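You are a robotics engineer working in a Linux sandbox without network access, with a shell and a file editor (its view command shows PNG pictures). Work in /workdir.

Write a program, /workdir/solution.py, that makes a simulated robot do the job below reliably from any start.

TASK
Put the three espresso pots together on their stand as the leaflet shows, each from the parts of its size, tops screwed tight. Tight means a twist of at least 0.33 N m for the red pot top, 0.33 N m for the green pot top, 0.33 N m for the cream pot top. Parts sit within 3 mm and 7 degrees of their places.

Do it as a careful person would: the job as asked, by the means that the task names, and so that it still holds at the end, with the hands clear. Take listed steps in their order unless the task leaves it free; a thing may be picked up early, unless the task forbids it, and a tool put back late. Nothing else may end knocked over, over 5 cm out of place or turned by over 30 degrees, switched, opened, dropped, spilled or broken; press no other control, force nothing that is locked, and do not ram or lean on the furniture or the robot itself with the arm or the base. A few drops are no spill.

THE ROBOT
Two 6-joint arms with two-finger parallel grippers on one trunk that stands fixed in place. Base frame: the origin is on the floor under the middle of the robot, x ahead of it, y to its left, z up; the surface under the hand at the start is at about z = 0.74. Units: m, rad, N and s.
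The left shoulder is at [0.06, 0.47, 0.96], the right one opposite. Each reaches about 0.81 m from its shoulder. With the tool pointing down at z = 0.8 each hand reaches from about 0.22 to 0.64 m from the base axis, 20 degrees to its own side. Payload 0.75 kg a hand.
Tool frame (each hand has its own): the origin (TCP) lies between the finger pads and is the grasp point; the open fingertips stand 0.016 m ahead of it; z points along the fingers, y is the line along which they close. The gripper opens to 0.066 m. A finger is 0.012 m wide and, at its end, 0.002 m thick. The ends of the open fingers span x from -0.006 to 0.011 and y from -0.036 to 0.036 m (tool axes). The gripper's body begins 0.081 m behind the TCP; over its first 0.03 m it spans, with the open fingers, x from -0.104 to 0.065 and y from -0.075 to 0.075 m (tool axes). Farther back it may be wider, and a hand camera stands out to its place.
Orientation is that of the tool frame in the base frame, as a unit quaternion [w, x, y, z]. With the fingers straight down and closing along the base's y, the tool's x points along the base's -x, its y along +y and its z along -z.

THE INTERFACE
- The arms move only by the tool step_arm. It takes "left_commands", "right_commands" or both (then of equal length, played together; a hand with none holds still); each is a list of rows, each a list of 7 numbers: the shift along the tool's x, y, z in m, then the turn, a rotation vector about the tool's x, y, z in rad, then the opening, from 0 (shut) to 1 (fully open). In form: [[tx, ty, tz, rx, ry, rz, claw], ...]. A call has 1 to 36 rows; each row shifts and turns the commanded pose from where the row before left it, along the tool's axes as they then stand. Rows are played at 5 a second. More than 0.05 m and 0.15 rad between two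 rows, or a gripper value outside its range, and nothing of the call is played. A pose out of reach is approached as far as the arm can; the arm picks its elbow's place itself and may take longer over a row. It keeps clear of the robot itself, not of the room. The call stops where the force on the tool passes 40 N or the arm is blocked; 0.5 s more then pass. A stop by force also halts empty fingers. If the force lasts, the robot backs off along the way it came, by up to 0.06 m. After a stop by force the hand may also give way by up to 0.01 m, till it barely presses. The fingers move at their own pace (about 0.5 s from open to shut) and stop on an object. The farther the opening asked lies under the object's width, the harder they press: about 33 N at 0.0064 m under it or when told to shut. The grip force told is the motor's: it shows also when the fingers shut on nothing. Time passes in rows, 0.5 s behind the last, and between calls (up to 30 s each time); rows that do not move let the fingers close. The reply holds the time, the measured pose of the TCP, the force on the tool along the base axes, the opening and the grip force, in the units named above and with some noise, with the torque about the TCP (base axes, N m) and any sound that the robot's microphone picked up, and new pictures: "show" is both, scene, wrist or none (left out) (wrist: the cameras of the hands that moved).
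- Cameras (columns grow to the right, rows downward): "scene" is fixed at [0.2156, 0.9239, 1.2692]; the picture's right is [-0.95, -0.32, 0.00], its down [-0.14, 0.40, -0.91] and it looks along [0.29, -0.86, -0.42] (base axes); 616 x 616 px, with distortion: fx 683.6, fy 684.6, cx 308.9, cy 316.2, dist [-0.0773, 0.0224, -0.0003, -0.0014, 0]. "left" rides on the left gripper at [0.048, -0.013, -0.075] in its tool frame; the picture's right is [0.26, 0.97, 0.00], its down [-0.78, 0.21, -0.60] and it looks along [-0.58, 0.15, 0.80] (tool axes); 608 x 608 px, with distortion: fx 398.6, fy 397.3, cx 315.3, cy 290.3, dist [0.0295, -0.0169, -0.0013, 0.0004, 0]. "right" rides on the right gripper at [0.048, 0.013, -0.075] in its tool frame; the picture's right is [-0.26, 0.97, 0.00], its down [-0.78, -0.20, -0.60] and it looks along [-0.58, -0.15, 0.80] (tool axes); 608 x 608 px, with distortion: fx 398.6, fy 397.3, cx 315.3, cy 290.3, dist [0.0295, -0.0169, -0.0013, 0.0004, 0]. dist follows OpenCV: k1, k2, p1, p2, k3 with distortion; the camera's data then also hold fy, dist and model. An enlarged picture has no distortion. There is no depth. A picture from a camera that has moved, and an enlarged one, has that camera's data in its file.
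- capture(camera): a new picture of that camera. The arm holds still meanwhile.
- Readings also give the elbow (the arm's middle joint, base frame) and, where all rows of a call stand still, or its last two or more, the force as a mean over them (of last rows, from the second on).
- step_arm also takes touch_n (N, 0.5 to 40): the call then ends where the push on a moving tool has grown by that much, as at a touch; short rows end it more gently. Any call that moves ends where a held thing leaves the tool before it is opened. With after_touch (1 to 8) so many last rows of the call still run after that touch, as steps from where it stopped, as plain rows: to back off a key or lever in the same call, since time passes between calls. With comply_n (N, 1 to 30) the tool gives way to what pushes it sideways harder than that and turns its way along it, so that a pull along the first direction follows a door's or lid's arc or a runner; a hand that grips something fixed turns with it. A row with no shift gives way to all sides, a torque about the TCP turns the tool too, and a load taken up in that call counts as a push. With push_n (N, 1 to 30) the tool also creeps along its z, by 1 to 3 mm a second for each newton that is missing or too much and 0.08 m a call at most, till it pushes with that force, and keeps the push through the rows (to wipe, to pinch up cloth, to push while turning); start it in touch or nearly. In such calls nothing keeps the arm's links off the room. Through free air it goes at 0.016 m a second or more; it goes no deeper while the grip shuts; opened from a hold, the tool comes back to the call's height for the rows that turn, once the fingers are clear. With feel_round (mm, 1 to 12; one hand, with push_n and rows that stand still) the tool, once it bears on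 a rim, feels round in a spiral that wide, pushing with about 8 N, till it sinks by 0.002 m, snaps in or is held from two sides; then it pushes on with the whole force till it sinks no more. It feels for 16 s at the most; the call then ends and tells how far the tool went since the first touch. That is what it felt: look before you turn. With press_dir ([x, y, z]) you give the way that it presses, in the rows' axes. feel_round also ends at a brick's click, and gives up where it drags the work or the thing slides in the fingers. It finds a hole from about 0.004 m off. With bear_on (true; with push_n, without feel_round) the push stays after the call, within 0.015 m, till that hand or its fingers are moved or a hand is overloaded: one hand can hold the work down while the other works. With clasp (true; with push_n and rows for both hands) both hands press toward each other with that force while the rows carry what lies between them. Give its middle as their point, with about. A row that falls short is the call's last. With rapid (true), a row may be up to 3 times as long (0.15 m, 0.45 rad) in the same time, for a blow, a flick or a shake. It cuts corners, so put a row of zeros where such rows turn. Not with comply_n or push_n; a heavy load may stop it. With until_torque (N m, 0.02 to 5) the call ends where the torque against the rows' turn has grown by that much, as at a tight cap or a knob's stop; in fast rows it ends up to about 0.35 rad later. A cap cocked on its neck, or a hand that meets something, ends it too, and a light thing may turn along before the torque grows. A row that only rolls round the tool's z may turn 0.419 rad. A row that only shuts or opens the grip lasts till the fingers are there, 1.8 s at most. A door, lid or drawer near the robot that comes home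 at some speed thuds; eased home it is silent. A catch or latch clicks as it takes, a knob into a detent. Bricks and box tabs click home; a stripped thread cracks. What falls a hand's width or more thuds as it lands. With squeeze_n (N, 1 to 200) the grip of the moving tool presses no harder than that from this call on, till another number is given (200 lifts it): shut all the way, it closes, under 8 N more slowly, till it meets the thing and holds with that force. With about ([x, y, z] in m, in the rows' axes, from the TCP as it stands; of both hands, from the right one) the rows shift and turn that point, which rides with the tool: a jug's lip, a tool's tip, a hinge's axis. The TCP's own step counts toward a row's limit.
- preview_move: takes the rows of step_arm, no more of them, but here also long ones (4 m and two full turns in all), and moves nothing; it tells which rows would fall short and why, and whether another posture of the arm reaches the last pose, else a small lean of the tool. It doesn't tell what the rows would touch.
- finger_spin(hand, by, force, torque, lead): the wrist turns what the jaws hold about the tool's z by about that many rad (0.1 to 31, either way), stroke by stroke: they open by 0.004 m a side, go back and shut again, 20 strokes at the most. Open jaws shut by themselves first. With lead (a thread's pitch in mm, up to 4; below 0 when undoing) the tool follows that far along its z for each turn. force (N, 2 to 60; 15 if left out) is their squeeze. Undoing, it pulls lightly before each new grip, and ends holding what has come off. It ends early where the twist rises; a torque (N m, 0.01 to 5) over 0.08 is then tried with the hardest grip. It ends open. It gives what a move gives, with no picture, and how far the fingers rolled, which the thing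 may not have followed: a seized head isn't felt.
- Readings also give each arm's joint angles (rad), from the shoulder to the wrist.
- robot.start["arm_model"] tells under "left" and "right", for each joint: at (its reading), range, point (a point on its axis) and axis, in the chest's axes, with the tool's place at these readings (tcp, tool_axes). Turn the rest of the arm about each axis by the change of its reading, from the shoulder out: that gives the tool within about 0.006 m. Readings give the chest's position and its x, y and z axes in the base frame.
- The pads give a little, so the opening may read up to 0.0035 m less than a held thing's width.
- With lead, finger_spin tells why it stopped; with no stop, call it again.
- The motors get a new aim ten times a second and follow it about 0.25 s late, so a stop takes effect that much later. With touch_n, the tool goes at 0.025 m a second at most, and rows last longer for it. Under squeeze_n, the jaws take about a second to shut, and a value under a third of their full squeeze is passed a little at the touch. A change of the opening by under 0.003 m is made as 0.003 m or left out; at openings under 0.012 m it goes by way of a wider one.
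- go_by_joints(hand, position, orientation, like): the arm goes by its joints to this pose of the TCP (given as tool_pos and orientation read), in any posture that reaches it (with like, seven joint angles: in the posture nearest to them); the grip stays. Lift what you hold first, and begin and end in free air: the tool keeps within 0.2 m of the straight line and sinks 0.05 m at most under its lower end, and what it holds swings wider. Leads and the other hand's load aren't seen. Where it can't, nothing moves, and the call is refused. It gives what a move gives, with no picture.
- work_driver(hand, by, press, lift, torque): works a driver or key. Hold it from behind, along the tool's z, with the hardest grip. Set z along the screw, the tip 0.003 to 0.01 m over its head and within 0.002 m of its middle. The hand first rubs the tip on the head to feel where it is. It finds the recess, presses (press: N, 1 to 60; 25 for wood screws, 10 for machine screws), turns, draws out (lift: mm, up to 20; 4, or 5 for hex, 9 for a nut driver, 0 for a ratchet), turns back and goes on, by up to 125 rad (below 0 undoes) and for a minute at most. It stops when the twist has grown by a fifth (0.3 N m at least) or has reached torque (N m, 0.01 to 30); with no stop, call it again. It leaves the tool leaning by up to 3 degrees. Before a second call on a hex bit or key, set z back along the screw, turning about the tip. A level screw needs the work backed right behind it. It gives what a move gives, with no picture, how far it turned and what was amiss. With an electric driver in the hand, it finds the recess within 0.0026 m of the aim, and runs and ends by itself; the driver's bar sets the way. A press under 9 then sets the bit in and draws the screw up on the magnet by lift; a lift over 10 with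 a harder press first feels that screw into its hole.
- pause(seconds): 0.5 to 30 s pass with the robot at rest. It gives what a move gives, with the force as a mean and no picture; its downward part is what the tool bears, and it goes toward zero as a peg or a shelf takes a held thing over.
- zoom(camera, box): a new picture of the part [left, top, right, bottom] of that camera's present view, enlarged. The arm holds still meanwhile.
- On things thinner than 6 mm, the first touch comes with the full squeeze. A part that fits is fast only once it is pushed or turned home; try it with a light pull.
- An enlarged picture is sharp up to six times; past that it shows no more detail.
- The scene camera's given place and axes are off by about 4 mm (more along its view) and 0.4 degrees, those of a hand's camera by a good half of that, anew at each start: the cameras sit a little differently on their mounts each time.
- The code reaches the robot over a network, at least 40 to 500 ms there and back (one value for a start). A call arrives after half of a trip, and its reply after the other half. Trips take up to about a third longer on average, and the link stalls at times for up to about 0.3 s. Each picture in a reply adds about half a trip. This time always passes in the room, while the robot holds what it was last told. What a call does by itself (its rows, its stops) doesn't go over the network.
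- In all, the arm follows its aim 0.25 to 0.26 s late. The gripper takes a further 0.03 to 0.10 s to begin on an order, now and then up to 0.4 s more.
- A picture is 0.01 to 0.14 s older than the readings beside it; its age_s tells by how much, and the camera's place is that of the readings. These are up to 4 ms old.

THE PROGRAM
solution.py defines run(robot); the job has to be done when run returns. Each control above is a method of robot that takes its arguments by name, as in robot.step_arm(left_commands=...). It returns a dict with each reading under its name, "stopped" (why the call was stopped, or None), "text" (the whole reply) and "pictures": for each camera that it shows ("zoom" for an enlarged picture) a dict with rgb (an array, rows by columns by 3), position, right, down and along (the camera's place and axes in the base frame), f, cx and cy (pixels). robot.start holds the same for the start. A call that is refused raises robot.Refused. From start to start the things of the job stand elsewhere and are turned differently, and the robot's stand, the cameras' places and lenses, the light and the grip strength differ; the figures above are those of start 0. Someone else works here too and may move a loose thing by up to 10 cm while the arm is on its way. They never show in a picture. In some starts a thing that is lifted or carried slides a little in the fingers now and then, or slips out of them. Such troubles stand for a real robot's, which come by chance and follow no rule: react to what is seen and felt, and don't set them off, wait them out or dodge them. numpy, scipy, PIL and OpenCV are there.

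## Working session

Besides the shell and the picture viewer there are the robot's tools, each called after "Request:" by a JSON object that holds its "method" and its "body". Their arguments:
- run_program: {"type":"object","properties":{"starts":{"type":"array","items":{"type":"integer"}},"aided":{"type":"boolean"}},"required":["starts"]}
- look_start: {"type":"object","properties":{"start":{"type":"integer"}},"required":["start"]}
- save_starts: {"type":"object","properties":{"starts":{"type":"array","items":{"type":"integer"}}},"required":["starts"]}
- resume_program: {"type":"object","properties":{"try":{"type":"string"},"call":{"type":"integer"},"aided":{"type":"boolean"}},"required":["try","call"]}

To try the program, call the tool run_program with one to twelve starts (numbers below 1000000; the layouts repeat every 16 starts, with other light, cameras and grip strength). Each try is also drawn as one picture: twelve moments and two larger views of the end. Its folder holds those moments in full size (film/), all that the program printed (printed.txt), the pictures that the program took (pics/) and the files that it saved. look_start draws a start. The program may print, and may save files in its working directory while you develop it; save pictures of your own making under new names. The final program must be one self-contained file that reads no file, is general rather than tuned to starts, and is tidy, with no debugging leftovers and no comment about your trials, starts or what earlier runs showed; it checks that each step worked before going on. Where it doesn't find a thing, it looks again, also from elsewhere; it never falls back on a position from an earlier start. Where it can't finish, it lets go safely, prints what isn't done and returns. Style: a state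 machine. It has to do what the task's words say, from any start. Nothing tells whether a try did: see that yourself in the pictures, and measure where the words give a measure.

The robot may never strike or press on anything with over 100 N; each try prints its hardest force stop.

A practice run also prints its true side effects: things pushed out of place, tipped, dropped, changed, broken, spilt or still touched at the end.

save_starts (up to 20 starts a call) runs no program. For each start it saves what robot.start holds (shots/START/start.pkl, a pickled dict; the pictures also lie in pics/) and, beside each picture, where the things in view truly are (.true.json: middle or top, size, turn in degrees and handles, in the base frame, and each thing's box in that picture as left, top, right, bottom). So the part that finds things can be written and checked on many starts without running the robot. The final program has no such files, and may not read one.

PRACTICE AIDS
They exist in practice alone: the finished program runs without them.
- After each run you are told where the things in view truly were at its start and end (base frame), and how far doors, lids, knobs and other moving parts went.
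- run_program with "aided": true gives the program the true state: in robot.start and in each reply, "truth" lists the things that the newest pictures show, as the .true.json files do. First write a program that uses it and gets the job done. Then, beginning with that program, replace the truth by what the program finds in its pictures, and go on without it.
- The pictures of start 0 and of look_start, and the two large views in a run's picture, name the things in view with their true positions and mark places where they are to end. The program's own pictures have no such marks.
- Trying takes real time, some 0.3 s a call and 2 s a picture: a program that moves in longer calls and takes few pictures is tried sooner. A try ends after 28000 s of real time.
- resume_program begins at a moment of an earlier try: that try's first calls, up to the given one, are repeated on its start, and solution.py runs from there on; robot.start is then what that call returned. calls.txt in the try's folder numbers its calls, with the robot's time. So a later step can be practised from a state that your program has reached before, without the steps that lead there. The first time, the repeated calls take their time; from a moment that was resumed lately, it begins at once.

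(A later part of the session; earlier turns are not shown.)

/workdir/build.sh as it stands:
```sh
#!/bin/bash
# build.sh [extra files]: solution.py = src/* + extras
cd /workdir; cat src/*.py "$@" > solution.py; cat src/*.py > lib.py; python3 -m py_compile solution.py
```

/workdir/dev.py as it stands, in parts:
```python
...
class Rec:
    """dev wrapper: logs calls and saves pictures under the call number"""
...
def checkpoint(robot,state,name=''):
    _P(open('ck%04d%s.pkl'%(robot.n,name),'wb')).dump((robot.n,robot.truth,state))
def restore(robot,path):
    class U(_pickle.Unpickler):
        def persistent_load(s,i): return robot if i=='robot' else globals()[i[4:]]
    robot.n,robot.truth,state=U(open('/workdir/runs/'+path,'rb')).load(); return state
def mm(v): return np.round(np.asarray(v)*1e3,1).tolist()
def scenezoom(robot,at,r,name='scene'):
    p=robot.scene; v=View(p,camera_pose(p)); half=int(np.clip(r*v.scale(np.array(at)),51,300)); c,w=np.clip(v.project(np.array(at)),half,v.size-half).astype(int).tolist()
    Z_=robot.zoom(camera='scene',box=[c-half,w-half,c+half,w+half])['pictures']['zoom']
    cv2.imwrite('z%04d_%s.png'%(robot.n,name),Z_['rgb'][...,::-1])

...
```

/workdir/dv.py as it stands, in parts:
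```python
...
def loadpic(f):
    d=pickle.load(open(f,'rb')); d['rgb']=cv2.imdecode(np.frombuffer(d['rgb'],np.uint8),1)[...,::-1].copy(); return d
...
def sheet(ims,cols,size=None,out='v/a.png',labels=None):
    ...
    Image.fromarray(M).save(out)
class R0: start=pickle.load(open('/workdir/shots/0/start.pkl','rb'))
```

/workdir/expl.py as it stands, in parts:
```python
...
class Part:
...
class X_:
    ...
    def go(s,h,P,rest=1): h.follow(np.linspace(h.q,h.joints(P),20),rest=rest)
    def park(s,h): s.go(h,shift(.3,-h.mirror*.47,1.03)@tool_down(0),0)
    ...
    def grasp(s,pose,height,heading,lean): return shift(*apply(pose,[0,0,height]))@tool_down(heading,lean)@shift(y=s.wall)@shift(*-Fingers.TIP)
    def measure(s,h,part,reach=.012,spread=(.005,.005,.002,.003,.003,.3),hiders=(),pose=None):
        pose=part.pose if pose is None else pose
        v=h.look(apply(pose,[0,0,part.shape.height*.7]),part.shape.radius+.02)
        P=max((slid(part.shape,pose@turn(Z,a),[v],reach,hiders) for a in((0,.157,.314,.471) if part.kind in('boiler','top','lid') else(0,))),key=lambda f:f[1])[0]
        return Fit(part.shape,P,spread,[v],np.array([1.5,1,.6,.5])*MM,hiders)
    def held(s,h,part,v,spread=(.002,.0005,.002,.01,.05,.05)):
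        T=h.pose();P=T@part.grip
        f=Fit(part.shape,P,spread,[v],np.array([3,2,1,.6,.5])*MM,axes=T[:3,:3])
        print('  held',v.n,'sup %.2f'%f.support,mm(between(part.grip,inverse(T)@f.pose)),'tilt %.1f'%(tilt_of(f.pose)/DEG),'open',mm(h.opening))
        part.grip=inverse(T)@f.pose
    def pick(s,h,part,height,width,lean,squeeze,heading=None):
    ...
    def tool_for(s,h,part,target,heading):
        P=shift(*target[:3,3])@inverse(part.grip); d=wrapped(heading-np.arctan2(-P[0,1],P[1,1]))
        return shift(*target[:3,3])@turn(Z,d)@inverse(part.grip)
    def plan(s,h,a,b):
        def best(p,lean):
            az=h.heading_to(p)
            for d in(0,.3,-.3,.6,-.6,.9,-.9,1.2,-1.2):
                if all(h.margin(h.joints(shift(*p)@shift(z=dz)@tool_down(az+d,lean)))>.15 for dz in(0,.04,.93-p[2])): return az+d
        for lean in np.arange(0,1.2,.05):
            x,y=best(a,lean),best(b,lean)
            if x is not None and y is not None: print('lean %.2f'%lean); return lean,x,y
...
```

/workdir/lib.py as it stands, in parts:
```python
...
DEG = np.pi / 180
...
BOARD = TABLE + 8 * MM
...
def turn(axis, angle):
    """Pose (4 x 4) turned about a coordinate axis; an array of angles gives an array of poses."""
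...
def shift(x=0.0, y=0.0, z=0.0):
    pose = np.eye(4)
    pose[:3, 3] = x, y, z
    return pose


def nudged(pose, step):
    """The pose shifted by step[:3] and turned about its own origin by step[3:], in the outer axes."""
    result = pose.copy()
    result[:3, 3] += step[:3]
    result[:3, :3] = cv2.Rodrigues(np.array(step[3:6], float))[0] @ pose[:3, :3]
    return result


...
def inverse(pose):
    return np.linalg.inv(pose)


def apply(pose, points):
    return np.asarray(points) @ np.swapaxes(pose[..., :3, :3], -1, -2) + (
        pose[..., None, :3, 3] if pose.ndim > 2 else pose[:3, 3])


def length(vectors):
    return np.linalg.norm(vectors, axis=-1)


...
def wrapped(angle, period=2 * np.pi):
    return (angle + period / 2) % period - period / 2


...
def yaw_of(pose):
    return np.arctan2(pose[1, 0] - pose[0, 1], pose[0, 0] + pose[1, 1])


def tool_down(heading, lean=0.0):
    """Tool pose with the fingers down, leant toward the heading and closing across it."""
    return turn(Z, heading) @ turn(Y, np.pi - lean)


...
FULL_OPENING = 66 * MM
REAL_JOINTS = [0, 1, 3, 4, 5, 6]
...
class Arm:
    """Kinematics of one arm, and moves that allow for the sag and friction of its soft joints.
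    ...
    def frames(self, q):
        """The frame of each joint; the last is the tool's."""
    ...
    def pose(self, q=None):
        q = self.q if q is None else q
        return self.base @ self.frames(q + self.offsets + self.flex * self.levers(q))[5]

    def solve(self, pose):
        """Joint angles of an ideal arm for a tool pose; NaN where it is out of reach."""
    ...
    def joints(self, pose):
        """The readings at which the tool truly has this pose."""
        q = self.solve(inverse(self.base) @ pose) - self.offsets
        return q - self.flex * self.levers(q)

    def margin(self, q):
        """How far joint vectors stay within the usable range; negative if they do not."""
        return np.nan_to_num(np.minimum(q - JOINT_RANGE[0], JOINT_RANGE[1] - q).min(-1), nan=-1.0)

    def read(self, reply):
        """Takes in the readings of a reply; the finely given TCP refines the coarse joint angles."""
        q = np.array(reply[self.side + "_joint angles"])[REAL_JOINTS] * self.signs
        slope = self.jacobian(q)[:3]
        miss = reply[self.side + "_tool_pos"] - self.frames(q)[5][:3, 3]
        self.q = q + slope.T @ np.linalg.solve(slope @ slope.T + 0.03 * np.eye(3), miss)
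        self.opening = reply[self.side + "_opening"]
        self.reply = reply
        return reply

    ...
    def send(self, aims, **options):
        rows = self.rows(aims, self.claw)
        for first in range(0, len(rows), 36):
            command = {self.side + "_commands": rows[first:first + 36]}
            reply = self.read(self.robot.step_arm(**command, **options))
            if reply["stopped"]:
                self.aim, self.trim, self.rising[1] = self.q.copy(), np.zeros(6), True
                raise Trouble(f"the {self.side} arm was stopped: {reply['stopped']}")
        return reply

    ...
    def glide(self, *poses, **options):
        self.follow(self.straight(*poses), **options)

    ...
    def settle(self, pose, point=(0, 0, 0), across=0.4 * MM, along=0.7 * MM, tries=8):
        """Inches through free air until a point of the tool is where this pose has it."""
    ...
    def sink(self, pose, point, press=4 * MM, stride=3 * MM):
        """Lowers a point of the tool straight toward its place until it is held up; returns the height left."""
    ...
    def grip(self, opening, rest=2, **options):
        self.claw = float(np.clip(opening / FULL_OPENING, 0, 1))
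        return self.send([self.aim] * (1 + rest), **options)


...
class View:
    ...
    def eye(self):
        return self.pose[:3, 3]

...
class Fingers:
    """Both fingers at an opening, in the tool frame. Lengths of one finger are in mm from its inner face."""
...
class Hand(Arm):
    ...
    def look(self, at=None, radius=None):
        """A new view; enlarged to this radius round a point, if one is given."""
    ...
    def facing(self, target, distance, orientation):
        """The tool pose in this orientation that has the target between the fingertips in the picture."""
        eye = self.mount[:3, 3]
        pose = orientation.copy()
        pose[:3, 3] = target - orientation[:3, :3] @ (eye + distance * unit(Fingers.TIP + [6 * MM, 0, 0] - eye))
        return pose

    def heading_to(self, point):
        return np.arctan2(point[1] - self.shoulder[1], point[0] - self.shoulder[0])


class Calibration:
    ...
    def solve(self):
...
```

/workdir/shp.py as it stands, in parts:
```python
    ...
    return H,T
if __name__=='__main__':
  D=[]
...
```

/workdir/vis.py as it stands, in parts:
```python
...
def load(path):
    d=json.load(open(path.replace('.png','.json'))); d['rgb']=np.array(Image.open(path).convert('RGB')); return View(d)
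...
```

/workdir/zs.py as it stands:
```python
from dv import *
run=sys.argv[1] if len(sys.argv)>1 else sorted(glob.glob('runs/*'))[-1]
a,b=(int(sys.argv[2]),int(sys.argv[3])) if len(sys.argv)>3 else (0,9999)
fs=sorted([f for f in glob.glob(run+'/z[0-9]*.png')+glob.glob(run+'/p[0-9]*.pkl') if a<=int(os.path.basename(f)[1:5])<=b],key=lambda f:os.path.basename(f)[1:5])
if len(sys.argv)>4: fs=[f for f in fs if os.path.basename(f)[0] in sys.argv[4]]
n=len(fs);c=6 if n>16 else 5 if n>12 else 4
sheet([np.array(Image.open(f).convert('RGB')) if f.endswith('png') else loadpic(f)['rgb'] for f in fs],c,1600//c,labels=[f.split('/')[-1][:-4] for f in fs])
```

View /workdir/v/a.png

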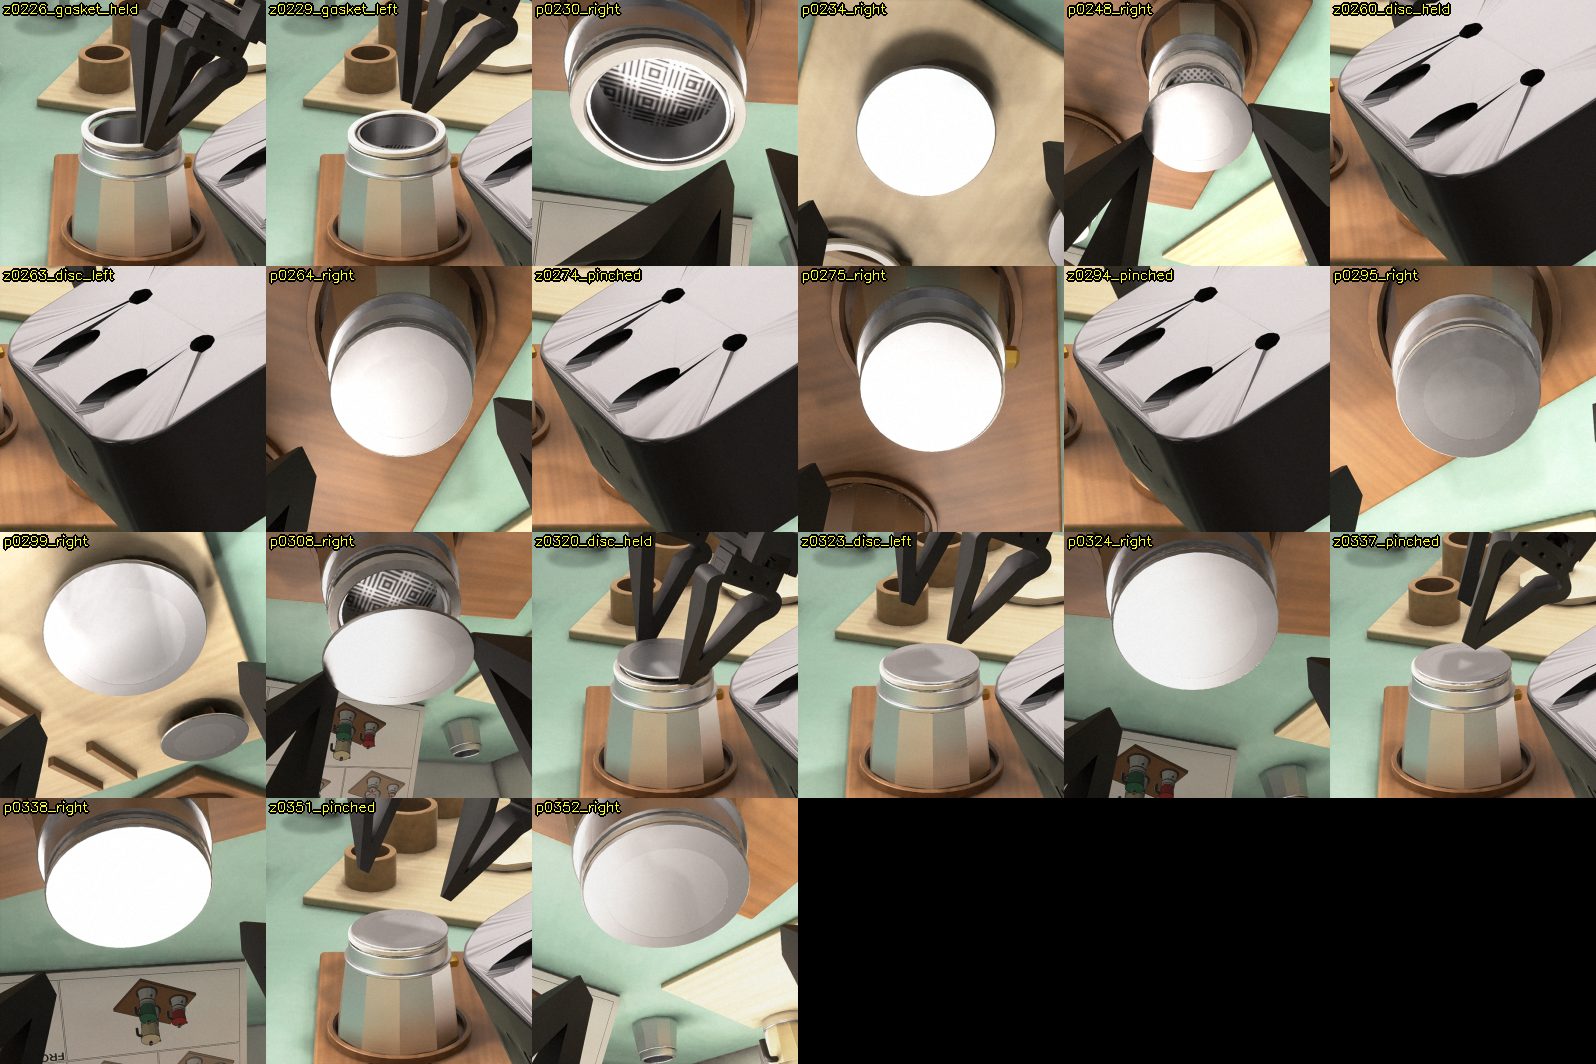

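```bash
cd /workdir; cat >> expl.py <<'EOF'
    def watch(s,h,at,r=.075,name=''):
        h.look(np.array(at),r)
    def say(s,h,tag=''):
        r=h.reply;print(tag,s.robot.n,'tcp',mm(h.pose()[:3,3]),'q6 %.2f'%h.q[5],'F',r[h.side+'_force'],'T',r[h.side+'_wrist_torque'],'op',mm(h.opening),r[h.side+'_grasp_force'],r['stopped'] or '', [l for l in r['text'].split('\n') if not l.startswith(('left','right','chest','time'))])
EOF
cat > exp.py <<'EOF'
def run(robot):
    robot=Rec(robot); s=restore(robot,'017_start0/ck0354.pkl'); robot.scene=s.scene
    P=s.parts; h,o=s.hands
    for k,(x,y,a) in enumerate(((.369,.393,179),(.498,.339,90),(.608,.400,-68))): P['top',k]=Part('top',k,shift(x,y,BOARD)@turn(Z,(a+18)*DEG))
    b=P['top',0]; bo=P['boiler',0]; c=bo.pose[:3,3]
    s.go(o,o.facing(c+[0,0,.05],.22,tool_down(o.heading_to(c),1.15)))
    s.park(h); H=b.shape.height; seat=shift(*apply(bo.pose,[0,0,bo.shape.height-.010]))
    lean,a0,az=s.plan(h,apply(b.pose,[0,0,H-.02]),apply(seat,[0,0,H-.02]))
    s.pick(h,b,H-.021,.005,lean,200,a0)
    G=s.tool_for(h,b,seat,az)
    s.go(h,shift(z=.04)@G,1); v=h.look(); s.held(h,b,v,(.002,.0005,.002,.03,.1,.05)); b.pose=h.pose()@b.grip
    print('boiler', mm(c)); s.watch(o,c+[0,0,.07])
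    G=s.tool_for(h,b,seat,az); pt=b.grip[:3,3]
    h.glide(shift(z=.02)@G,speed=.3); print(h.settle(shift(z=.019)@G,pt,across=.0005,along=.0015)); s.watch(o,c+[0,0,.06],.04)
    checkpoint(robot,s)
    print('left',mm(h.sink(G,pt))); s.say(h); s.watch(o,c+[0,0,.06],.04); checkpoint(robot,s)
    for k in range(8):
        h.send([h.aim+[0,0,0,0,0,.1*i] for i in(1,2,3)]); s.say(h); s.watch(o,c+[0,0,.06])
    checkpoint(robot,s)
EOF
./build.sh dev.py expl.py exp.py
```

```text
(no output)
```

Request:
{"method": "resume_program", "body": {"try": "017_start0", "call": 354}}

```text
start 0: the program crashed; ended at 445 s after 0 calls; force stops 0; side effects: none; picture: runs/018_start0/film.png
truly, at the start (base frame, m): pot stand middle [0.471, -0.042, 0.749], turned -71.0 degrees; small pot boiler middle [0.518, 0.223, 0.773], turned -152.0 degrees; small coffee basket middle [0.712, -0.334, 0.763], turned -54.0 degrees; small gasket middle [0.459, -0.348, 0.757], turned -91.0 degrees; small filter disc middle [0.377, -0.434, 0.757], turned -91.0 degrees; red pot lid middle [0.564, -0.542, 0.756], turned -92.0 degrees; medium pot boiler middle [0.761, 0.249, 0.769], turned 99.0 degrees; medium coffee basket middle [0.712, -0.418, 0.767], turned 77.0 degrees; medium gasket middle [0.457, -0.436, 0.757], turned -91.0 degrees; medium filter disc middle [0.38, -0.258, 0.757], turned -91.0 degrees; green pot lid middle [0.414, -0.554, 0.756], turned 140.0 degrees; large pot boiler middle [0.358, 0.27, 0.781], turned -4.0 degrees; large coffee basket middle [0.755, -0.571, 0.771], turned 111.0 degrees; large gasket middle [0.46, -0.26, 0.757], turned -91.0 degrees; large filter disc middle [0.379, -0.346, 0.757], turned -91.0 degrees; cream pot lid middle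 [0.541, -0.349, 0.764], turned -91.0 degrees
truly, at the end (base frame, m): pot stand middle [0.471, -0.042, 0.749], turned -71.0 degrees; red pot lid middle [0.564, -0.542, 0.756], turned -92.0 degrees; medium pot boiler middle [0.761, 0.249, 0.769], turned 99.0 degrees; medium coffee basket middle [0.712, -0.418, 0.767], turned 77.0 degrees; medium gasket middle [0.457, -0.436, 0.757], turned -91.0 degrees; medium filter disc middle [0.381, -0.258, 0.757], turned -91.0 degrees; green pot lid middle [0.414, -0.554, 0.756], turned 140.0 degrees; large pot boiler middle [0.524, -0.024, 0.785], turned -52.0 degrees; large gasket middle [0.524, -0.024, 0.821], turned -112.0 degrees; large filter disc middle [0.524, -0.025, 0.822], turned -123.0 degrees; cream pot lid middle [0.541, -0.349, 0.764], turned -91.0 degrees; red pot top middle [0.361, 0.393, 0.779], turned 179.0 degrees; green pot top middle [0.498, 0.347, 0.783], turned 90.0 degrees; cream pot top middle [0.611, 0.392, 0.787], turned -68.0 degrees; funnel board middle [0.501, -0.349, 0.765], turned -91.0 degrees
Traceback (most recent call last):
  File "solution.py", line 880, in run
    s.go(o,o.facing(c+[0,0,.05],.22,tool_down(o.heading_to(c),1.15)))
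    ~~~~^^^^^^^^^^^^^^^^^^^^^^^^^^^^^^^^^^^^^^^^^^^^^^^^^^^^^^^^^^^^^
  File "solution.py", line 802, in go
    def go(s,h,P,rest=1): h.follow(np.linspace(h.q,h.joints(P),20),rest=rest)
                          ~~~~~~~~^^^^^^^^^^^^^^^^^^^^^^^^^^^^^^^^^^^^^^^^^^^
  File "solution.py", line 229, in follow
    raise Trouble(f"a pose is out of the {self.side} arm's reach")
<run_path>.Trouble: a pose is out of the right arm's reach
```

```bash
cd /workdir; python3 zs.py; ls runs/018*|grep ck; head -8 runs/018*/printed.txt
```

```text
Traceback (most recent call last):
  File "solution.py", line 880, in run
    s.go(o,o.facing(c+[0,0,.05],.22,tool_down(o.heading_to(c),1.15)))
  File "/workdir/zs.py", line 7, in <module>
    sheet([np.array(Image.open(f).convert('RGB')) if f.endswith('png') else loadpic(f)['rgb'] for f in fs],c,1600//c,labels=[f.split('/')[-1][:-4] for f in fs])
    ~~~~~^^^^^^^^^^^^^^^^^^^^^^^^^^^^^^^^^^^^^^^^^^^^^^^^^^^^^^^^^^^^^^^^^^^^^^^^^^^^^^^^^^^^^^^^^^^^^^^^^^^^^^^^^^^^^^^^^^^^^^^^^^^^^^^^^^^^^^^^^^^^^^^^^^^^^^^
  File "/workdir/dv.py", line 19, in sheet
    h=max(i.shape[0] for i in ims);w=max(i.shape[1] for i in ims);R=(len(ims)+cols-1)//cols
ValueError: max() iterable argument is empty
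```

View /workdir/v/a.png

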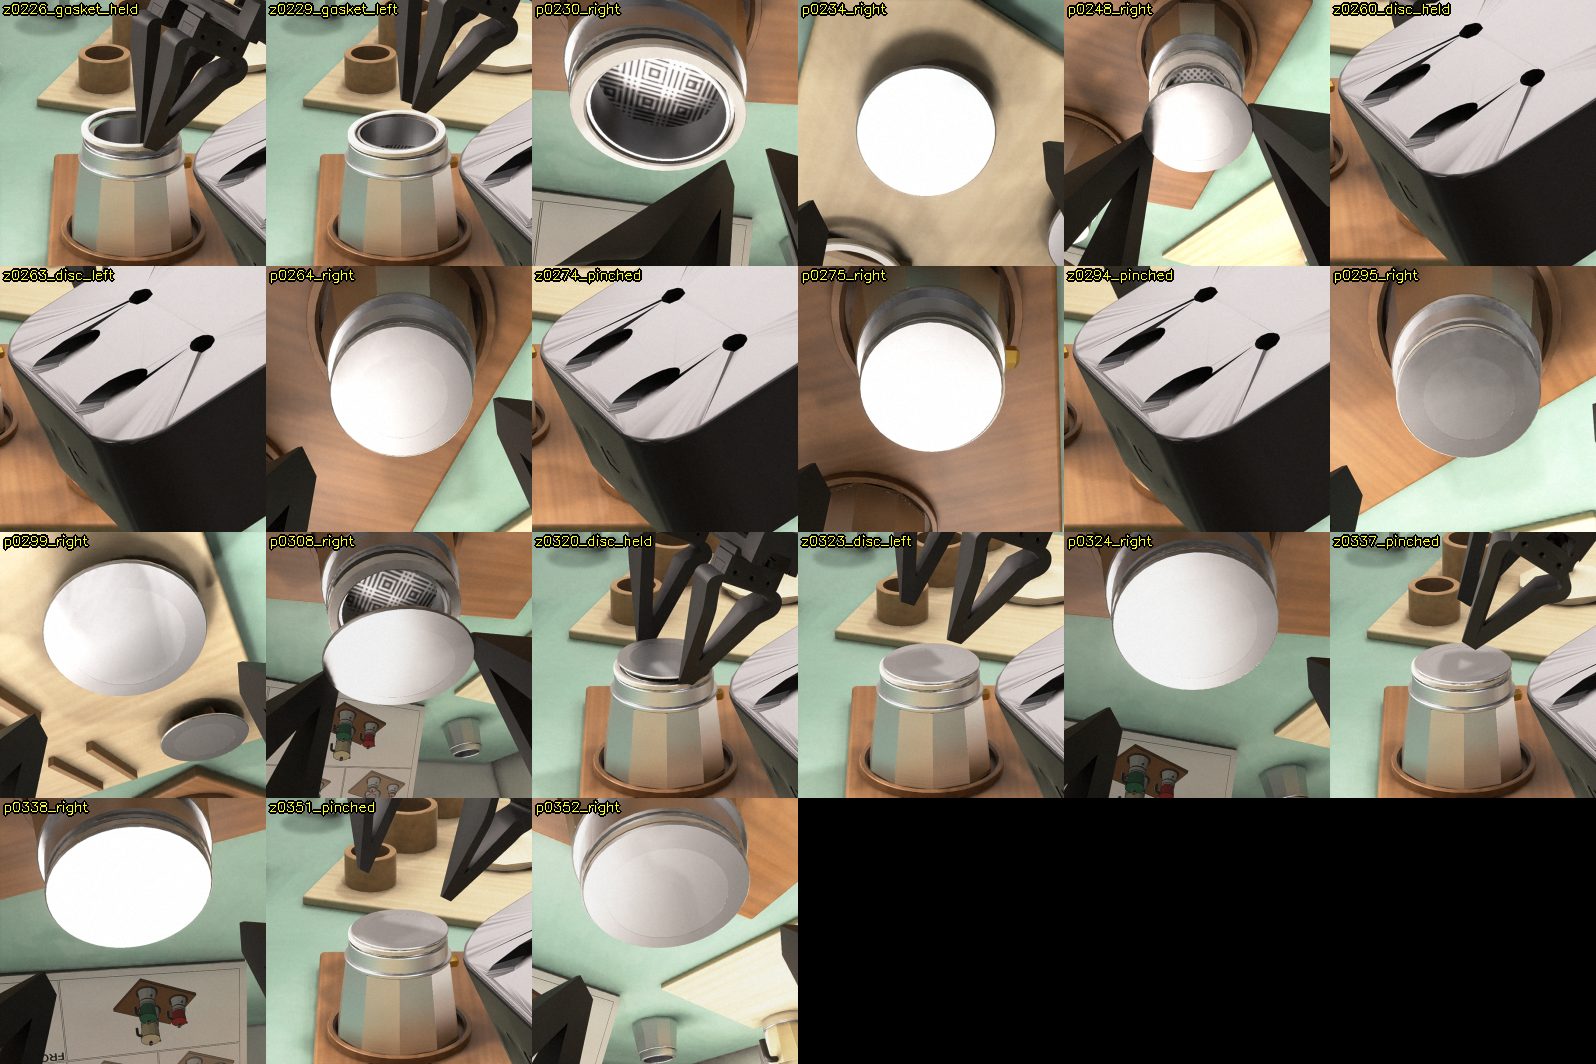

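```bash
cd /workdir; cat > mock.py <<'EOF'
"""python3 mock.py RUN CALL : dry-runs solution.py against ideal arms and blank pictures"""
import sys,os,json,runpy,pickle,numpy as np
sys.path.insert(0,'/workdir'); import lib
from lib import *
class Mock:
    class Refused(Exception): pass
    def __init__(s,start,reply=None):
        s.start=start; s.arms={k:Arm(s,k) for k in('left','right')}; s.t=0
        for k,a in s.arms.items():
            if reply: a.read(reply)
            a.cmd=a.frames(a.q)[5]
    def reply(s):
        r=dict(stopped=None,text='',pictures={},time_s=s.t)
        for k,a in s.arms.items():
            q=np.zeros(7);q[REAL_JOINTS]=a.q*a.signs
            r.update({k+'_joint angles':q.tolist(),k+'_tool_pos':a.frames(a.q)[5][:3,3].tolist(),k+'_opening':a.opening,k+'_force':[0,0,0],k+'_wrist_torque':[0,0,0],k+'_grasp_force':0})
        return r
    def step_arm(s,**kw):
        for k,a in s.arms.items():
            rows=kw.get(k+'_commands',[]); assert len(rows)<=36
            for r in rows:
                r=np.array(r);assert length(r[:3])<=.05 and (length(r[3:6])<=.15 or abs(r[5])<.42) and 0<=r[6]<=1,r
                a.cmd=a.cmd@nudged(np.eye(4),r[:6]);a.opening=max(r[6]*.066,.005);s.t+=.2
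                q=a.solve(a.cmd)
                if not np.isnan(q).any(): a.q=q
        return s.reply()
    def pic(s,c): return dict(s.start['pictures'][c],rgb=np.full((608,608,3),128,np.uint8))
    def capture(s,camera): return dict(pictures={camera:s.pic(camera)})
    def zoom(s,camera,box): return dict(pictures={'zoom':s.pic(camera)})
    def __getattr__(s,n): return lambda **kw:s.reply()
if __name__=='__main__':
    L=[json.loads(l) for l in open('/workdir/runs/%s/log.jsonl'%sys.argv[1])]
    r=[l for l in L if l['n']<=int(sys.argv[2]) and 'left_opening' in l][-1]
    os.makedirs('/tmp/mock',exist_ok=True);os.chdir('/tmp/mock')
    runpy.run_path('/workdir/solution.py')['run'](Mock(pickle.load(open('/workdir/shots/0/start.pkl','rb')),r))
EOF
python3 - <<'EOF'
s=open('exp.py').read()
s=s.replace("s.go(o,o.facing(c+[0,0,.05],.22,tool_down(o.heading_to(c),1.15)))","s.go(o,next(Q for Q in(o.facing(c+[0,0,.05],.22,tool_down(o.heading_to(c)+d,1.0)@turn(Z,r)) for r in(0,) for d in np.arange(0,1.2,.1)) if o.margin(o.joints(Q))>.1 and Q[2,3]>.8)); print(o.pose()[:3,3],o.q)")
open('exp.py','w').write(s)
EOF
./build.sh dev.py expl.py exp.py; python3 mock.py 017_start0 354 2>&1 | tail -22 | cut -c1-200
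```

```text
[ 0.3319 -0.101   0.8339] [ 0.7885  0.395   2.3057  2.6082  0.6563 -2.8313]
lean 0.05
top 0 call 359 sup 0.00 [-12.0, -12.0, 0.0, 0.0, 0.0, 0.0]
  at [-0.7, 0.2, -0.4, 2.5, 5.6, 0.0] after [-0.7, 0.2, -0.4] open 5.0 0
  held 368 sup 0.00 [0.0, -0.0, 0.0, 0.0, 0.0, 0.0] tilt 1.1 open 5.0
boiler [405.4, 6.8, 752.8]
True
left -4.2
 379 tcp [406.7, 5.3, 846.4] q6 0.05 F [0, 0, 0] T [0, 0, 0] op 5.0 0  ['']
 381 tcp [406.7, 5.3, 846.4] q6 0.35 F [0, 0, 0] T [0, 0, 0] op 5.0 0  ['']
 383 tcp [406.7, 5.3, 846.4] q6 0.65 F [0, 0, 0] T [0, 0, 0] op 5.0 0  ['']
 385 tcp [406.7, 5.3, 846.4] q6 0.95 F [0, 0, 0] T [0, 0, 0] op 5.0 0  ['']
 387 tcp [406.7, 5.3, 846.4] q6 1.25 F [0, 0, 0] T [0, 0, 0] op 5.0 0  ['']
 389 tcp [406.7, 5.3, 846.4] q6 1.55 F [0, 0, 0] T [0, 0, 0] op 5.0 0  ['']
 391 tcp [406.7, 5.3, 846.4] q6 1.85 F [0, 0, 0] T [0, 0, 0] op 5.0 0  ['']
 393 tcp [406.7, 5.3, 846.4] q6 2.15 F [0, 0, 0] T [0, 0, 0] op 5.0 0  ['']
 395 tcp [406.7, 5.3, 846.4] q6 2.45 F [0, 0, 0] T [0, 0, 0] op 5.0 0  ['']
```

```bash
cd /workdir; sed -i 's/tool_down(o.heading_to(c)+d,1.0)/tool_down(o.heading_to(c)+d,.5)/; s/shift(x,y,BOARD)@turn/shift(x+.009,y,BOARD)@turn/; s/c+\[0,0,.05\],.22,/c+[0,0,.04],.26,/' exp.py; ./build.sh dev.py expl.py exp.py; python3 mock.py 017_start0 354 2>&1 | head -1 | cut -c1-200
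```

```text
[ 0.3112 -0.0779  0.9091] [0.9885 0.1905 1.9454 0.0155 0.5617 0.0756]
```

```bash
cd /workdir; sed -i 's/tool_down(o.heading_to(c)+d,.5)/tool_down(o.heading_to(c)+d+.5,.65)/; s/c+\[0,0,.04\],.26,/c+[0,0,.05],.36,/' exp.py; ./build.sh dev.py expl.py exp.py; python3 mock.py 017_start0 354 2>&1 | head -1 | cut -c1-200
```

```text
[ 0.3383 -0.2131  0.9428] [ 0.4584 -0.0388  2.1757  0.8286  0.8563 -1.4807]
```

Request:
{"method": "resume_program", "body": {"try": "017_start0", "call": 354}}

```text
start 0: the program crashed; ended at 467 s after 12 calls; force stops 0; side effects: none; picture: runs/019_start0/film.png
truly, at the start (base frame, m): pot stand middle [0.471, -0.042, 0.749], turned -71.0 degrees; small pot boiler middle [0.518, 0.223, 0.773], turned -152.0 degrees; small coffee basket middle [0.712, -0.334, 0.763], turned -54.0 degrees; small gasket middle [0.459, -0.348, 0.757], turned -91.0 degrees; small filter disc middle [0.377, -0.434, 0.757], turned -91.0 degrees; red pot lid middle [0.564, -0.542, 0.756], turned -92.0 degrees; medium pot boiler middle [0.761, 0.249, 0.769], turned 99.0 degrees; medium coffee basket middle [0.712, -0.418, 0.767], turned 77.0 degrees; medium gasket middle [0.457, -0.436, 0.757], turned -91.0 degrees; medium filter disc middle [0.38, -0.258, 0.757], turned -91.0 degrees; green pot lid middle [0.414, -0.554, 0.756], turned 140.0 degrees; large pot boiler middle [0.358, 0.27, 0.781], turned -4.0 degrees; large coffee basket middle [0.755, -0.571, 0.771], turned 111.0 degrees; large gasket middle [0.46, -0.26, 0.757], turned -91.0 degrees; large filter disc middle [0.379, -0.346, 0.757], turned -91.0 degrees; cream pot lid middle [0.541, -0.349, 0.764], turned -91.0 degrees
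truly, at the end (base frame, m): pot stand middle [0.471, -0.042, 0.749], turned -71.0 degrees; small pot boiler middle [0.395, 0.009, 0.777], turned -178.0 degrees; small coffee basket middle [0.395, 0.008, 0.783], turned 0.0 degrees; small gasket middle [0.395, 0.008, 0.805], turned -45.0 degrees; small filter disc middle [0.397, 0.002, 0.808], turned -58.0 degrees; red pot lid middle [0.564, -0.542, 0.756], turned -92.0 degrees; medium pot boiler middle [0.761, 0.249, 0.769], turned 99.0 degrees; medium coffee basket middle [0.712, -0.418, 0.767], turned 77.0 degrees; medium filter disc middle [0.381, -0.258, 0.757], turned -91.0 degrees; green pot lid middle [0.414, -0.554, 0.756], turned 140.0 degrees; large pot boiler middle [0.524, -0.024, 0.785], turned -52.0 degrees; large coffee basket middle [0.524, -0.025, 0.791], turned -178.0 degrees; large gasket middle [0.524, -0.024, 0.821], turned -112.0 degrees; large filter disc middle [0.524, -0.025, 0.822], turned -123.0 degrees; cream pot lid middle [0.541, -0.349, 0.764], turned -91.0 degrees; red pot top middle [0.396, 0.107, 0.766], turned 148.0 degrees
[ 0.3403 -0.2163  0.9488] [ 0.4564 -0.0602  2.1759  0.8059  0.8503 -1.459 ]
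lean 0.05
top 0 call 359 sup 0.42 [3.0, -0.7, 1.1, 0.2, 1.9, -1.2]
  at [-0.5, 0.6, -0.7, 2.1, 3.2, -1.3] after [-0.4, 0.5, -1.0] open 7.0 33.1
Traceback (most recent call last):
  File "solution.py", line 885, in run
    s.go(h,shift(z=.04)@G,1); v=h.look(); s.held(h,b,v,(.002,.0005,.002,.03,.1,.05)); b.pose=h.pose()@b.grip
    ~~~~^^^^^^^^^^^^^^^^^^^^
  File "solution.py", line 802, in go
    def go(s,h,P,rest=1): h.follow(np.linspace(h.q,h.joints(P),20),rest=rest)
                          ~~~~~~~~^^^^^^^^^^^^^^^^^^^^^^^^^^^^^^^^^^^^^^^^^^^
  File "solution.py", line 236, in follow
    self.send(aims + aims[-1:] * rest)
    ~~~~~~~~~^^^^^^^^^^^^^^^^^^^^^^^^^
  File "solution.py", line 740, in _logged
    try: return _send(self,aims,**o)
                ~~~~~^^^^^^^^^^^^^^^
  File "solution.py", line 203, in send
    raise Trouble(f"the {self.side} arm was stopped: {reply['stopped']}")
<run_path>.Trouble: the left arm was stopped: stopped in row 13 (left hand): the held thing left the tool; the commanded pose is now the measured one
```

```bash
cd /workdir; python3 zs.py; ls runs/019*|grep ck; head -8 runs/019*/printed.txt
```

```text
[ 0.3403 -0.2163  0.9488] [ 0.4564 -0.0602  2.1759  0.8059  0.8503 -1.459 ]
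lean 0.05
top 0 call 359 sup 0.42 [3.0, -0.7, 1.1, 0.2, 1.9, -1.2]
  at [-0.5, 0.6, -0.7, 2.1, 3.2, -1.3] after [-0.4, 0.5, -1.0] open 7.0 33.1
Traceback (most recent call last):
```

```bash
cd /workdir; ls runs/019_start0/film; python3 -c "
from dv import *
fs=sorted(glob.glob('runs/019_start0/film/*.png'))
ims=[np.array(Image.open(f).convert('RGB')) for f in fs]
print([i.shape for i in ims])
sheet([i[200:616,100:516] for i in ims[6:12]]+[loadpic(glob.glob('runs/019_start0/p0359*')[0])['rgb']]+ims[12:13],4,416)
"; tail -3 runs/019_start0/log.jsonl | cut -c1-420
```

```text
00_441s.png
01_441s.png
02_441s.png
03_467s.png
04_467s.png
05_467s.png
06_467s.png
07_467s.png
08_467s.png
09_467s.png
10_467s.png
11_467s.png
[(400, 640, 3), (400, 640, 3), (400, 640, 3), (400, 640, 3), (400, 640, 3), (400, 640, 3), (400, 640, 3), (400, 640, 3), (400, 640, 3), (400, 640, 3), (400, 640, 3), (400, 640, 3)]
{"stopped": null, "time_s": 461.3, "left_tool_pos": [0.3702, 0.3961, 0.8229], "left_orientation": [0.001, 0.149, 0.989, 0.003], "left_force": [-0.1, -0.1, -10.0], "left_wrist_torque": [-0.07, -0.41, -0.08], "left_opening": 0.007, "left_grasp_force": 33.1, "left_joint angles": [0.237, 0.19, 0.0, 2.206, -0.009, 0.742, -0.056], "left_elbow": [0.1721, 0.4429, 1.2431], "right_tool_pos": [0.3311, -0.2151, 0.9479], "right_o
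{"stopped": null, "time_s": 463.0, "left_tool_pos": [0.3709, 0.3984, 0.9249], "left_orientation": [0.004, 0.144, 0.99, -0.002], "left_force": [0.5, -1.3, -7.9], "left_wrist_torque": [0.0, -0.35, 0.0], "left_opening": 0.0067, "left_grasp_force": 33.5, "left_joint angles": [0.225, -0.03, 0.0, 2.075, 0.003, 1.089, -0.066], "left_elbow": [0.1089, 0.4589, 1.2621], "right_tool_pos": [0.331, -0.215, 0.9479], "right_orientat
{"stopped": "stopped in row 13 (left hand): the held thing left the tool; the commanded pose is now the measured one", "time_s": 466.8, "left_tool_pos": [0.3978, 0.0132, 0.888], "left_orientation": [0.005, 0.47, 0.883, 0.001], "left_force": [-4.2, 6.7, -2.1], "left_wrist_torque": [-0.29, -0.1, 0.0], "left_opening": 0.0, "left_grasp_force": 25.8, "left_joint angles": [0.937, 0.866, 0.0, 0.777, -0.007, 1.491, -0.044], 
```

View /workdir/v/a.png

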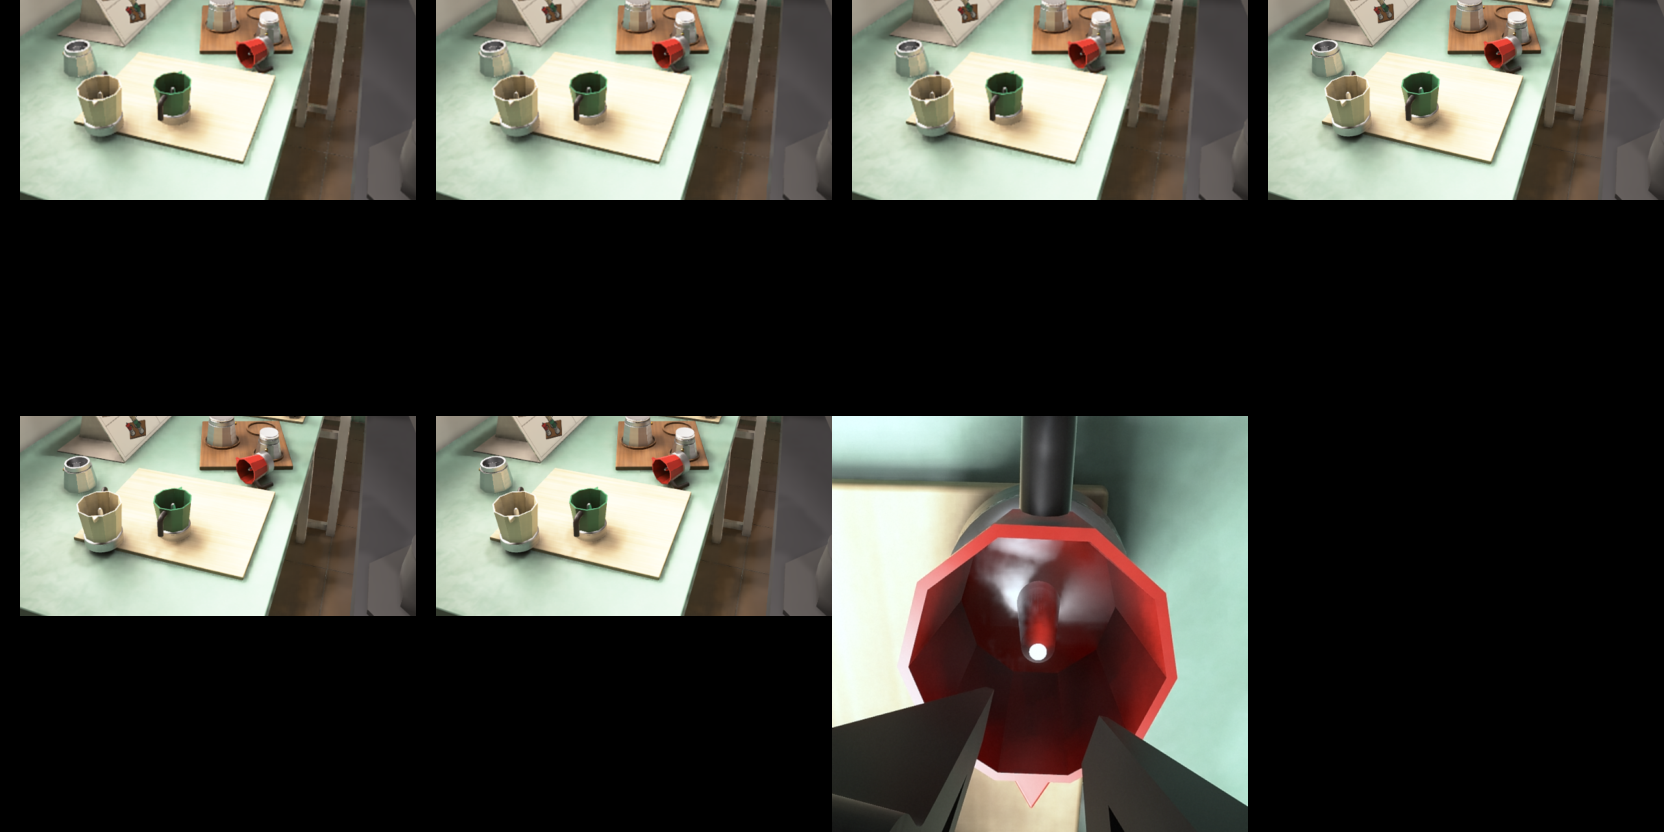

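```bash
cd /workdir; cat > exp.py <<'EOF'
def run(robot):
    robot=Rec(robot); s=restore(robot,'017_start0/ck0354.pkl'); robot.scene=s.scene
    P=s.parts; h,o=s.hands
    for k,(x,y,a) in enumerate(((.371,.393,179),(.499,.339,90),(.608,.400,-68))): P['top',k]=Part('top',k,shift(x+.009,y,BOARD)@turn(Z,(a+18)*DEG))
    s.park(h)
    for k,mode in((1,'column'),(1,'wall'),(1,'spread'),(2,'spread')):
        b=P['top',k];H=b.shape.height;R=b.shape.radius; az=h.heading_to(b.pose[:3,3])
        h.claw=.6; G=s.grasp(b.pose,H+.03,az,0); s.go(h,shift(z=.03)@G,0); h.glide(G,rest=1)
        f=s.measure(h,b); b.pose=f.pose; print(mode,'sup %.2f'%f.support,mm(b.pose[:3,3]))
        yaw=yaw_of(b.pose)
        if mode=='column': op=.02; G=s.grasp(b.pose,H-.026,az,0); shut=0
        if mode=='wall':
            hd=az+wrapped(yaw+np.pi/10-np.pi/2-az,np.pi/5); op=.016; shut=0
            G=shift(*apply(b.pose,[0,0,H-.016]))@tool_down(hd)@shift(y=R*.951-.001-.002)@turn(X,12*DEG)@shift(*-Fingers.TIP)
        if mode=='spread':
            hd=az+wrapped(yaw-np.pi/2-az,np.pi/5); op=.025; shut=.066; G=s.grasp(b.pose,H-.016,hd,0)
        h.claw=op/FULL_OPENING
        h.glide(shift(z=.035)@G,speed=.4); h.settle(shift(z=.032)@G,Fingers.TIP,across=.001,along=.004); h.glide(G,speed=.2); h.settle(G,Fingers.TIP,across=.001,along=.002)
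        try:
            h.grip(shut,rest=0,squeeze_n=20); s.say(h); b.grip=inverse(h.pose())@b.pose
            sp=(.003,.003,.003,.15,.15,.1)
            h.glide(shift(z=.02)@G,speed=.3); s.held(h,b,h.look(),sp); scenezoom(robot,apply(b.pose,[0,0,.06]),.07,mode)
            for i in range(3): h.glide(shift(y=-.03,z=.022)@G,shift(y=.03,z=.022)@G,shift(z=.02)@G)
            h.read(robot.pause(seconds=4)); s.held(h,b,h.look(),sp); scenezoom(robot,apply(b.pose,[0,0,.06]),.07,mode)
            h.glide(shift(z=-.002)@G,speed=.3,free=False)
        except Trouble as e: print(e)
        h.grip(op,rest=0); h.glide(shift(z=.06)@G,speed=.4)
EOF
./build.sh dev.py expl.py exp.py; python3 mock.py 017_start0 354 2>&1 | tail -3 | cut -c1-200; python3 -c "
from lib import *
G=tool_down(0)@turn(X,12*DEG);print(G[:3,2],G[:3,1])"
```

```text
 457 tcp [608.8, 388.1, 827.1] q6 -0.16 F [0, 0, 0] T [0, 0, 0] op 66.0 0  ['']
  held 459 sup 0.00 [0.0, 0.0, 0.0, 0.0, -0.0, -0.0] tilt 3.3 open 66.0
  held 465 sup 0.00 [0.0, 0.0, 0.0, 0.0, 0.0, -0.0] tilt 1.6 open 66.0
[ 1.19788533e-16 -2.07911691e-01 -9.78147601e-01] [ 2.54618387e-17  9.78147601e-01 -2.07911691e-01]
```

Request:
{"method": "resume_program", "body": {"try": "017_start0", "call": 354}}

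```text
start 0: the program ran to its end; ended at 569 s after 85 calls; force stops 0; side effects: none; picture: runs/020_start0/film.png
truly, at the start (base frame, m): pot stand middle [0.471, -0.042, 0.749], turned -71.0 degrees; small pot boiler middle [0.518, 0.223, 0.773], turned -152.0 degrees; small coffee basket middle [0.712, -0.334, 0.763], turned -54.0 degrees; small gasket middle [0.459, -0.348, 0.757], turned -91.0 degrees; small filter disc middle [0.377, -0.434, 0.757], turned -91.0 degrees; red pot lid middle [0.564, -0.542, 0.756], turned -92.0 degrees; medium pot boiler middle [0.761, 0.249, 0.769], turned 99.0 degrees; medium coffee basket middle [0.712, -0.418, 0.767], turned 77.0 degrees; medium gasket middle [0.457, -0.436, 0.757], turned -91.0 degrees; medium filter disc middle [0.38, -0.258, 0.757], turned -91.0 degrees; green pot lid middle [0.414, -0.554, 0.756], turned 140.0 degrees; large pot boiler middle [0.358, 0.27, 0.781], turned -4.0 degrees; large coffee basket middle [0.755, -0.571, 0.771], turned 111.0 degrees; large gasket middle [0.46, -0.26, 0.757], turned -91.0 degrees; large filter disc middle [0.379, -0.346, 0.757], turned -91.0 degrees; cream pot lid middle [0.541, -0.349, 0.764], turned -91.0 degrees
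truly, at the end (base frame, m): pot stand middle [0.471, -0.042, 0.749], turned -71.0 degrees; small pot boiler middle [0.395, 0.009, 0.777], turned -178.0 degrees; small gasket middle [0.396, 0.01, 0.805], turned -49.0 degrees; small filter disc middle [0.395, 0.009, 0.806], turned -77.0 degrees; red pot lid middle [0.564, -0.542, 0.756], turned -92.0 degrees; medium pot boiler middle [0.761, 0.249, 0.769], turned 99.0 degrees; medium coffee basket middle [0.712, -0.418, 0.767], turned 77.0 degrees; medium gasket middle [0.457, -0.436, 0.757], turned -91.0 degrees; medium filter disc middle [0.381, -0.258, 0.757], turned -91.0 degrees; green pot lid middle [0.414, -0.554, 0.756], turned 140.0 degrees; large pot boiler middle [0.524, -0.024, 0.785], turned -52.0 degrees; large gasket middle [0.524, -0.024, 0.821], turned -112.0 degrees; large filter disc middle [0.524, -0.025, 0.822], turned -123.0 degrees; cream pot lid middle [0.541, -0.349, 0.764], turned -91.0 degrees; red pot top middle [0.362, 0.393, 0.779], turned 179.0 degrees; green pot top middle [0.502, 0.34, 0.783], turned 92.0 degrees
column sup 0.46 [508.4, 336.5, 749.0]
 363 tcp [511.0, 336.1, 808.6] q6 0.05 F [-3.7, -0.3, 4.5] T [0.23, 0.28, -0.05] op 7.8 19.1  []
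  held 365 sup 0.46 [-0.2, 0.5, -0.3, -1.7, -2.3, -28.2] tilt 0.7 open 7.8
  held 371 sup 0.49 [0.0, -0.2, 0.0, 2.4, 0.4, -5.4] tilt 0.4 open 7.8
wall sup 0.46 [510.8, 335.4, 749.2]
 382 tcp [532.2, 361.1, 819.9] q6 0.59 F [-5.7, 0.6, 4.6] T [-0.13, -0.1, 0.06] op 2.7 19.9  []
  held 384 sup 0.31 [-0.5, -1.2, -1.9, 36.2, -8.6, 8.5] tilt 2.2 open 2.9
  held 390 sup 0.41 [-0.1, -2.5, -0.8, 33.7, -2.4, 5.8] tilt 3.8 open 2.9
spread sup 0.46 [509.0, 330.2, 749.3]
 403 tcp [511.4, 329.6, 819.0] q6 0.03 F [-0.8, 0.5, 6.4] T [-0.28, -0.01, 0.01] op 41.6 0.0  []
  held 405 sup 0.57 [0.1, -0.0, 0.4, 0.4, 0.7, -0.3] tilt 0.2 open 41.6
  held 411 sup 0.56 [-0.3, -0.3, 0.3, 3.6, -2.7, -0.7] tilt 0.6 open 42.2
spread sup 0.45 [619.4, 399.0, 749.5]
 427 tcp [623.4, 399.2, 828.1] q6 -0.14 F [3.9, -1.4, 6.6] T [0.08, 0.26, 0.0] op 50.5 0.1  []
  held 429 sup 0.47 [-1.2, 0.2, 0.8, 0.7, -15.4, 0.7] tilt 0.1 open 50.7
  held 435 sup 0.48 [-0.2, -0.6, 0.4, 6.4, -2.0, 0.2] tilt 0.7 open 50.9
```

```bash
cd /workdir; python3 zs.py; head -12 runs/020*/printed.txt
```

```text
column sup 0.46 [508.4, 336.5, 749.0]
 363 tcp [511.0, 336.1, 808.6] q6 0.05 F [-3.7, -0.3, 4.5] T [0.23, 0.28, -0.05] op 7.8 19.1  []
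  held 365 sup 0.46 [-0.2, 0.5, -0.3, -1.7, -2.3, -28.2] tilt 0.7 open 7.8
  held 371 sup 0.49 [0.0, -0.2, 0.0, 2.4, 0.4, -5.4] tilt 0.4 open 7.8
wall sup 0.46 [510.8, 335.4, 749.2]
 382 tcp [532.2, 361.1, 819.9] q6 0.59 F [-5.7, 0.6, 4.6] T [-0.13, -0.1, 0.06] op 2.7 19.9  []
  held 384 sup 0.31 [-0.5, -1.2, -1.9, 36.2, -8.6, 8.5] tilt 2.2 open 2.9
  held 390 sup 0.41 [-0.1, -2.5, -0.8, 33.7, -2.4, 5.8] tilt 3.8 open 2.9
spread sup 0.46 [509.0, 330.2, 749.3]
 403 tcp [511.4, 329.6, 819.0] q6 0.03 F [-0.8, 0.5, 6.4] T [-0.28, -0.01, 0.01] op 41.6 0.0  []
  held 405 sup 0.57 [0.1, -0.0, 0.4, 0.4, 0.7, -0.3] tilt 0.2 open 41.6
  held 411 sup 0.56 [-0.3, -0.3, 0.3, 3.6, -2.7, -0.7] tilt 0.6 open 42.2
```

```bash
cd /workdir; cat > exp.py <<'EOF'
def run(robot):
    robot=Rec(robot); s=restore(robot,'017_start0/ck0354.pkl'); robot.scene=s.scene
    P=s.parts; h,o=s.hands
    for k,(x,y,a) in enumerate(((.371,.393,179),(.499,.339,90),(.608,.400,-68))): P['top',k]=Part('top',k,shift(x+.009,y,BOARD)@turn(Z,(a+18)*DEG))
    b=P['top',0]; bo=P['boiler',0]; c=bo.pose[:3,3]
    s.go(o,o.facing(c+[0,0,.05],.36,tool_down(o.heading_to(c)+.5,.65)))
    s.park(h); H=b.shape.height; seat=shift(*apply(bo.pose,[0,0,bo.shape.height-.010]))
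    lean,a0,az=s.plan(h,apply(b.pose,[0,0,H-.02]),apply(seat,[0,0,H-.02]))
    s.pick(h,b,H-.025,.003,lean,20,a0)
    G=s.tool_for(h,b,seat,az)
    s.go(h,shift(z=.06)@G,0); h.glide(shift(z=.04)@G,speed=.4,rest=1); v=h.look(); s.held(h,b,v,(.002,.0005,.002,.03,.1,.05)); b.pose=h.pose()@b.grip
    print('boiler', mm(c)); s.watch(o,c+[0,0,.07])
    G=s.tool_for(h,b,seat,az); pt=b.grip[:3,3]
    h.glide(shift(z=.02)@G,speed=.3); print(h.settle(shift(z=.019)@G,pt,across=.0005,along=.0015)); s.watch(o,c+[0,0,.06],.04)
    checkpoint(robot,s)
    print('left',mm(h.sink(G,pt))); s.say(h); s.watch(o,c+[0,0,.06],.04); checkpoint(robot,s)
    for k in range(8):
        h.send([h.aim+[0,0,0,0,0,.1*i] for i in(1,2,3)]); s.say(h); s.watch(o,c+[0,0,.06])
    checkpoint(robot,s)
EOF
./build.sh dev.py expl.py exp.py; python3 mock.py 017_start0 354 2>&1 | tail -1 | cut -c1-200
```

```text
 395 tcp [406.7, 5.4, 844.2] q6 2.46 F [0, 0, 0] T [0, 0, 0] op 5.0 0  ['']
```

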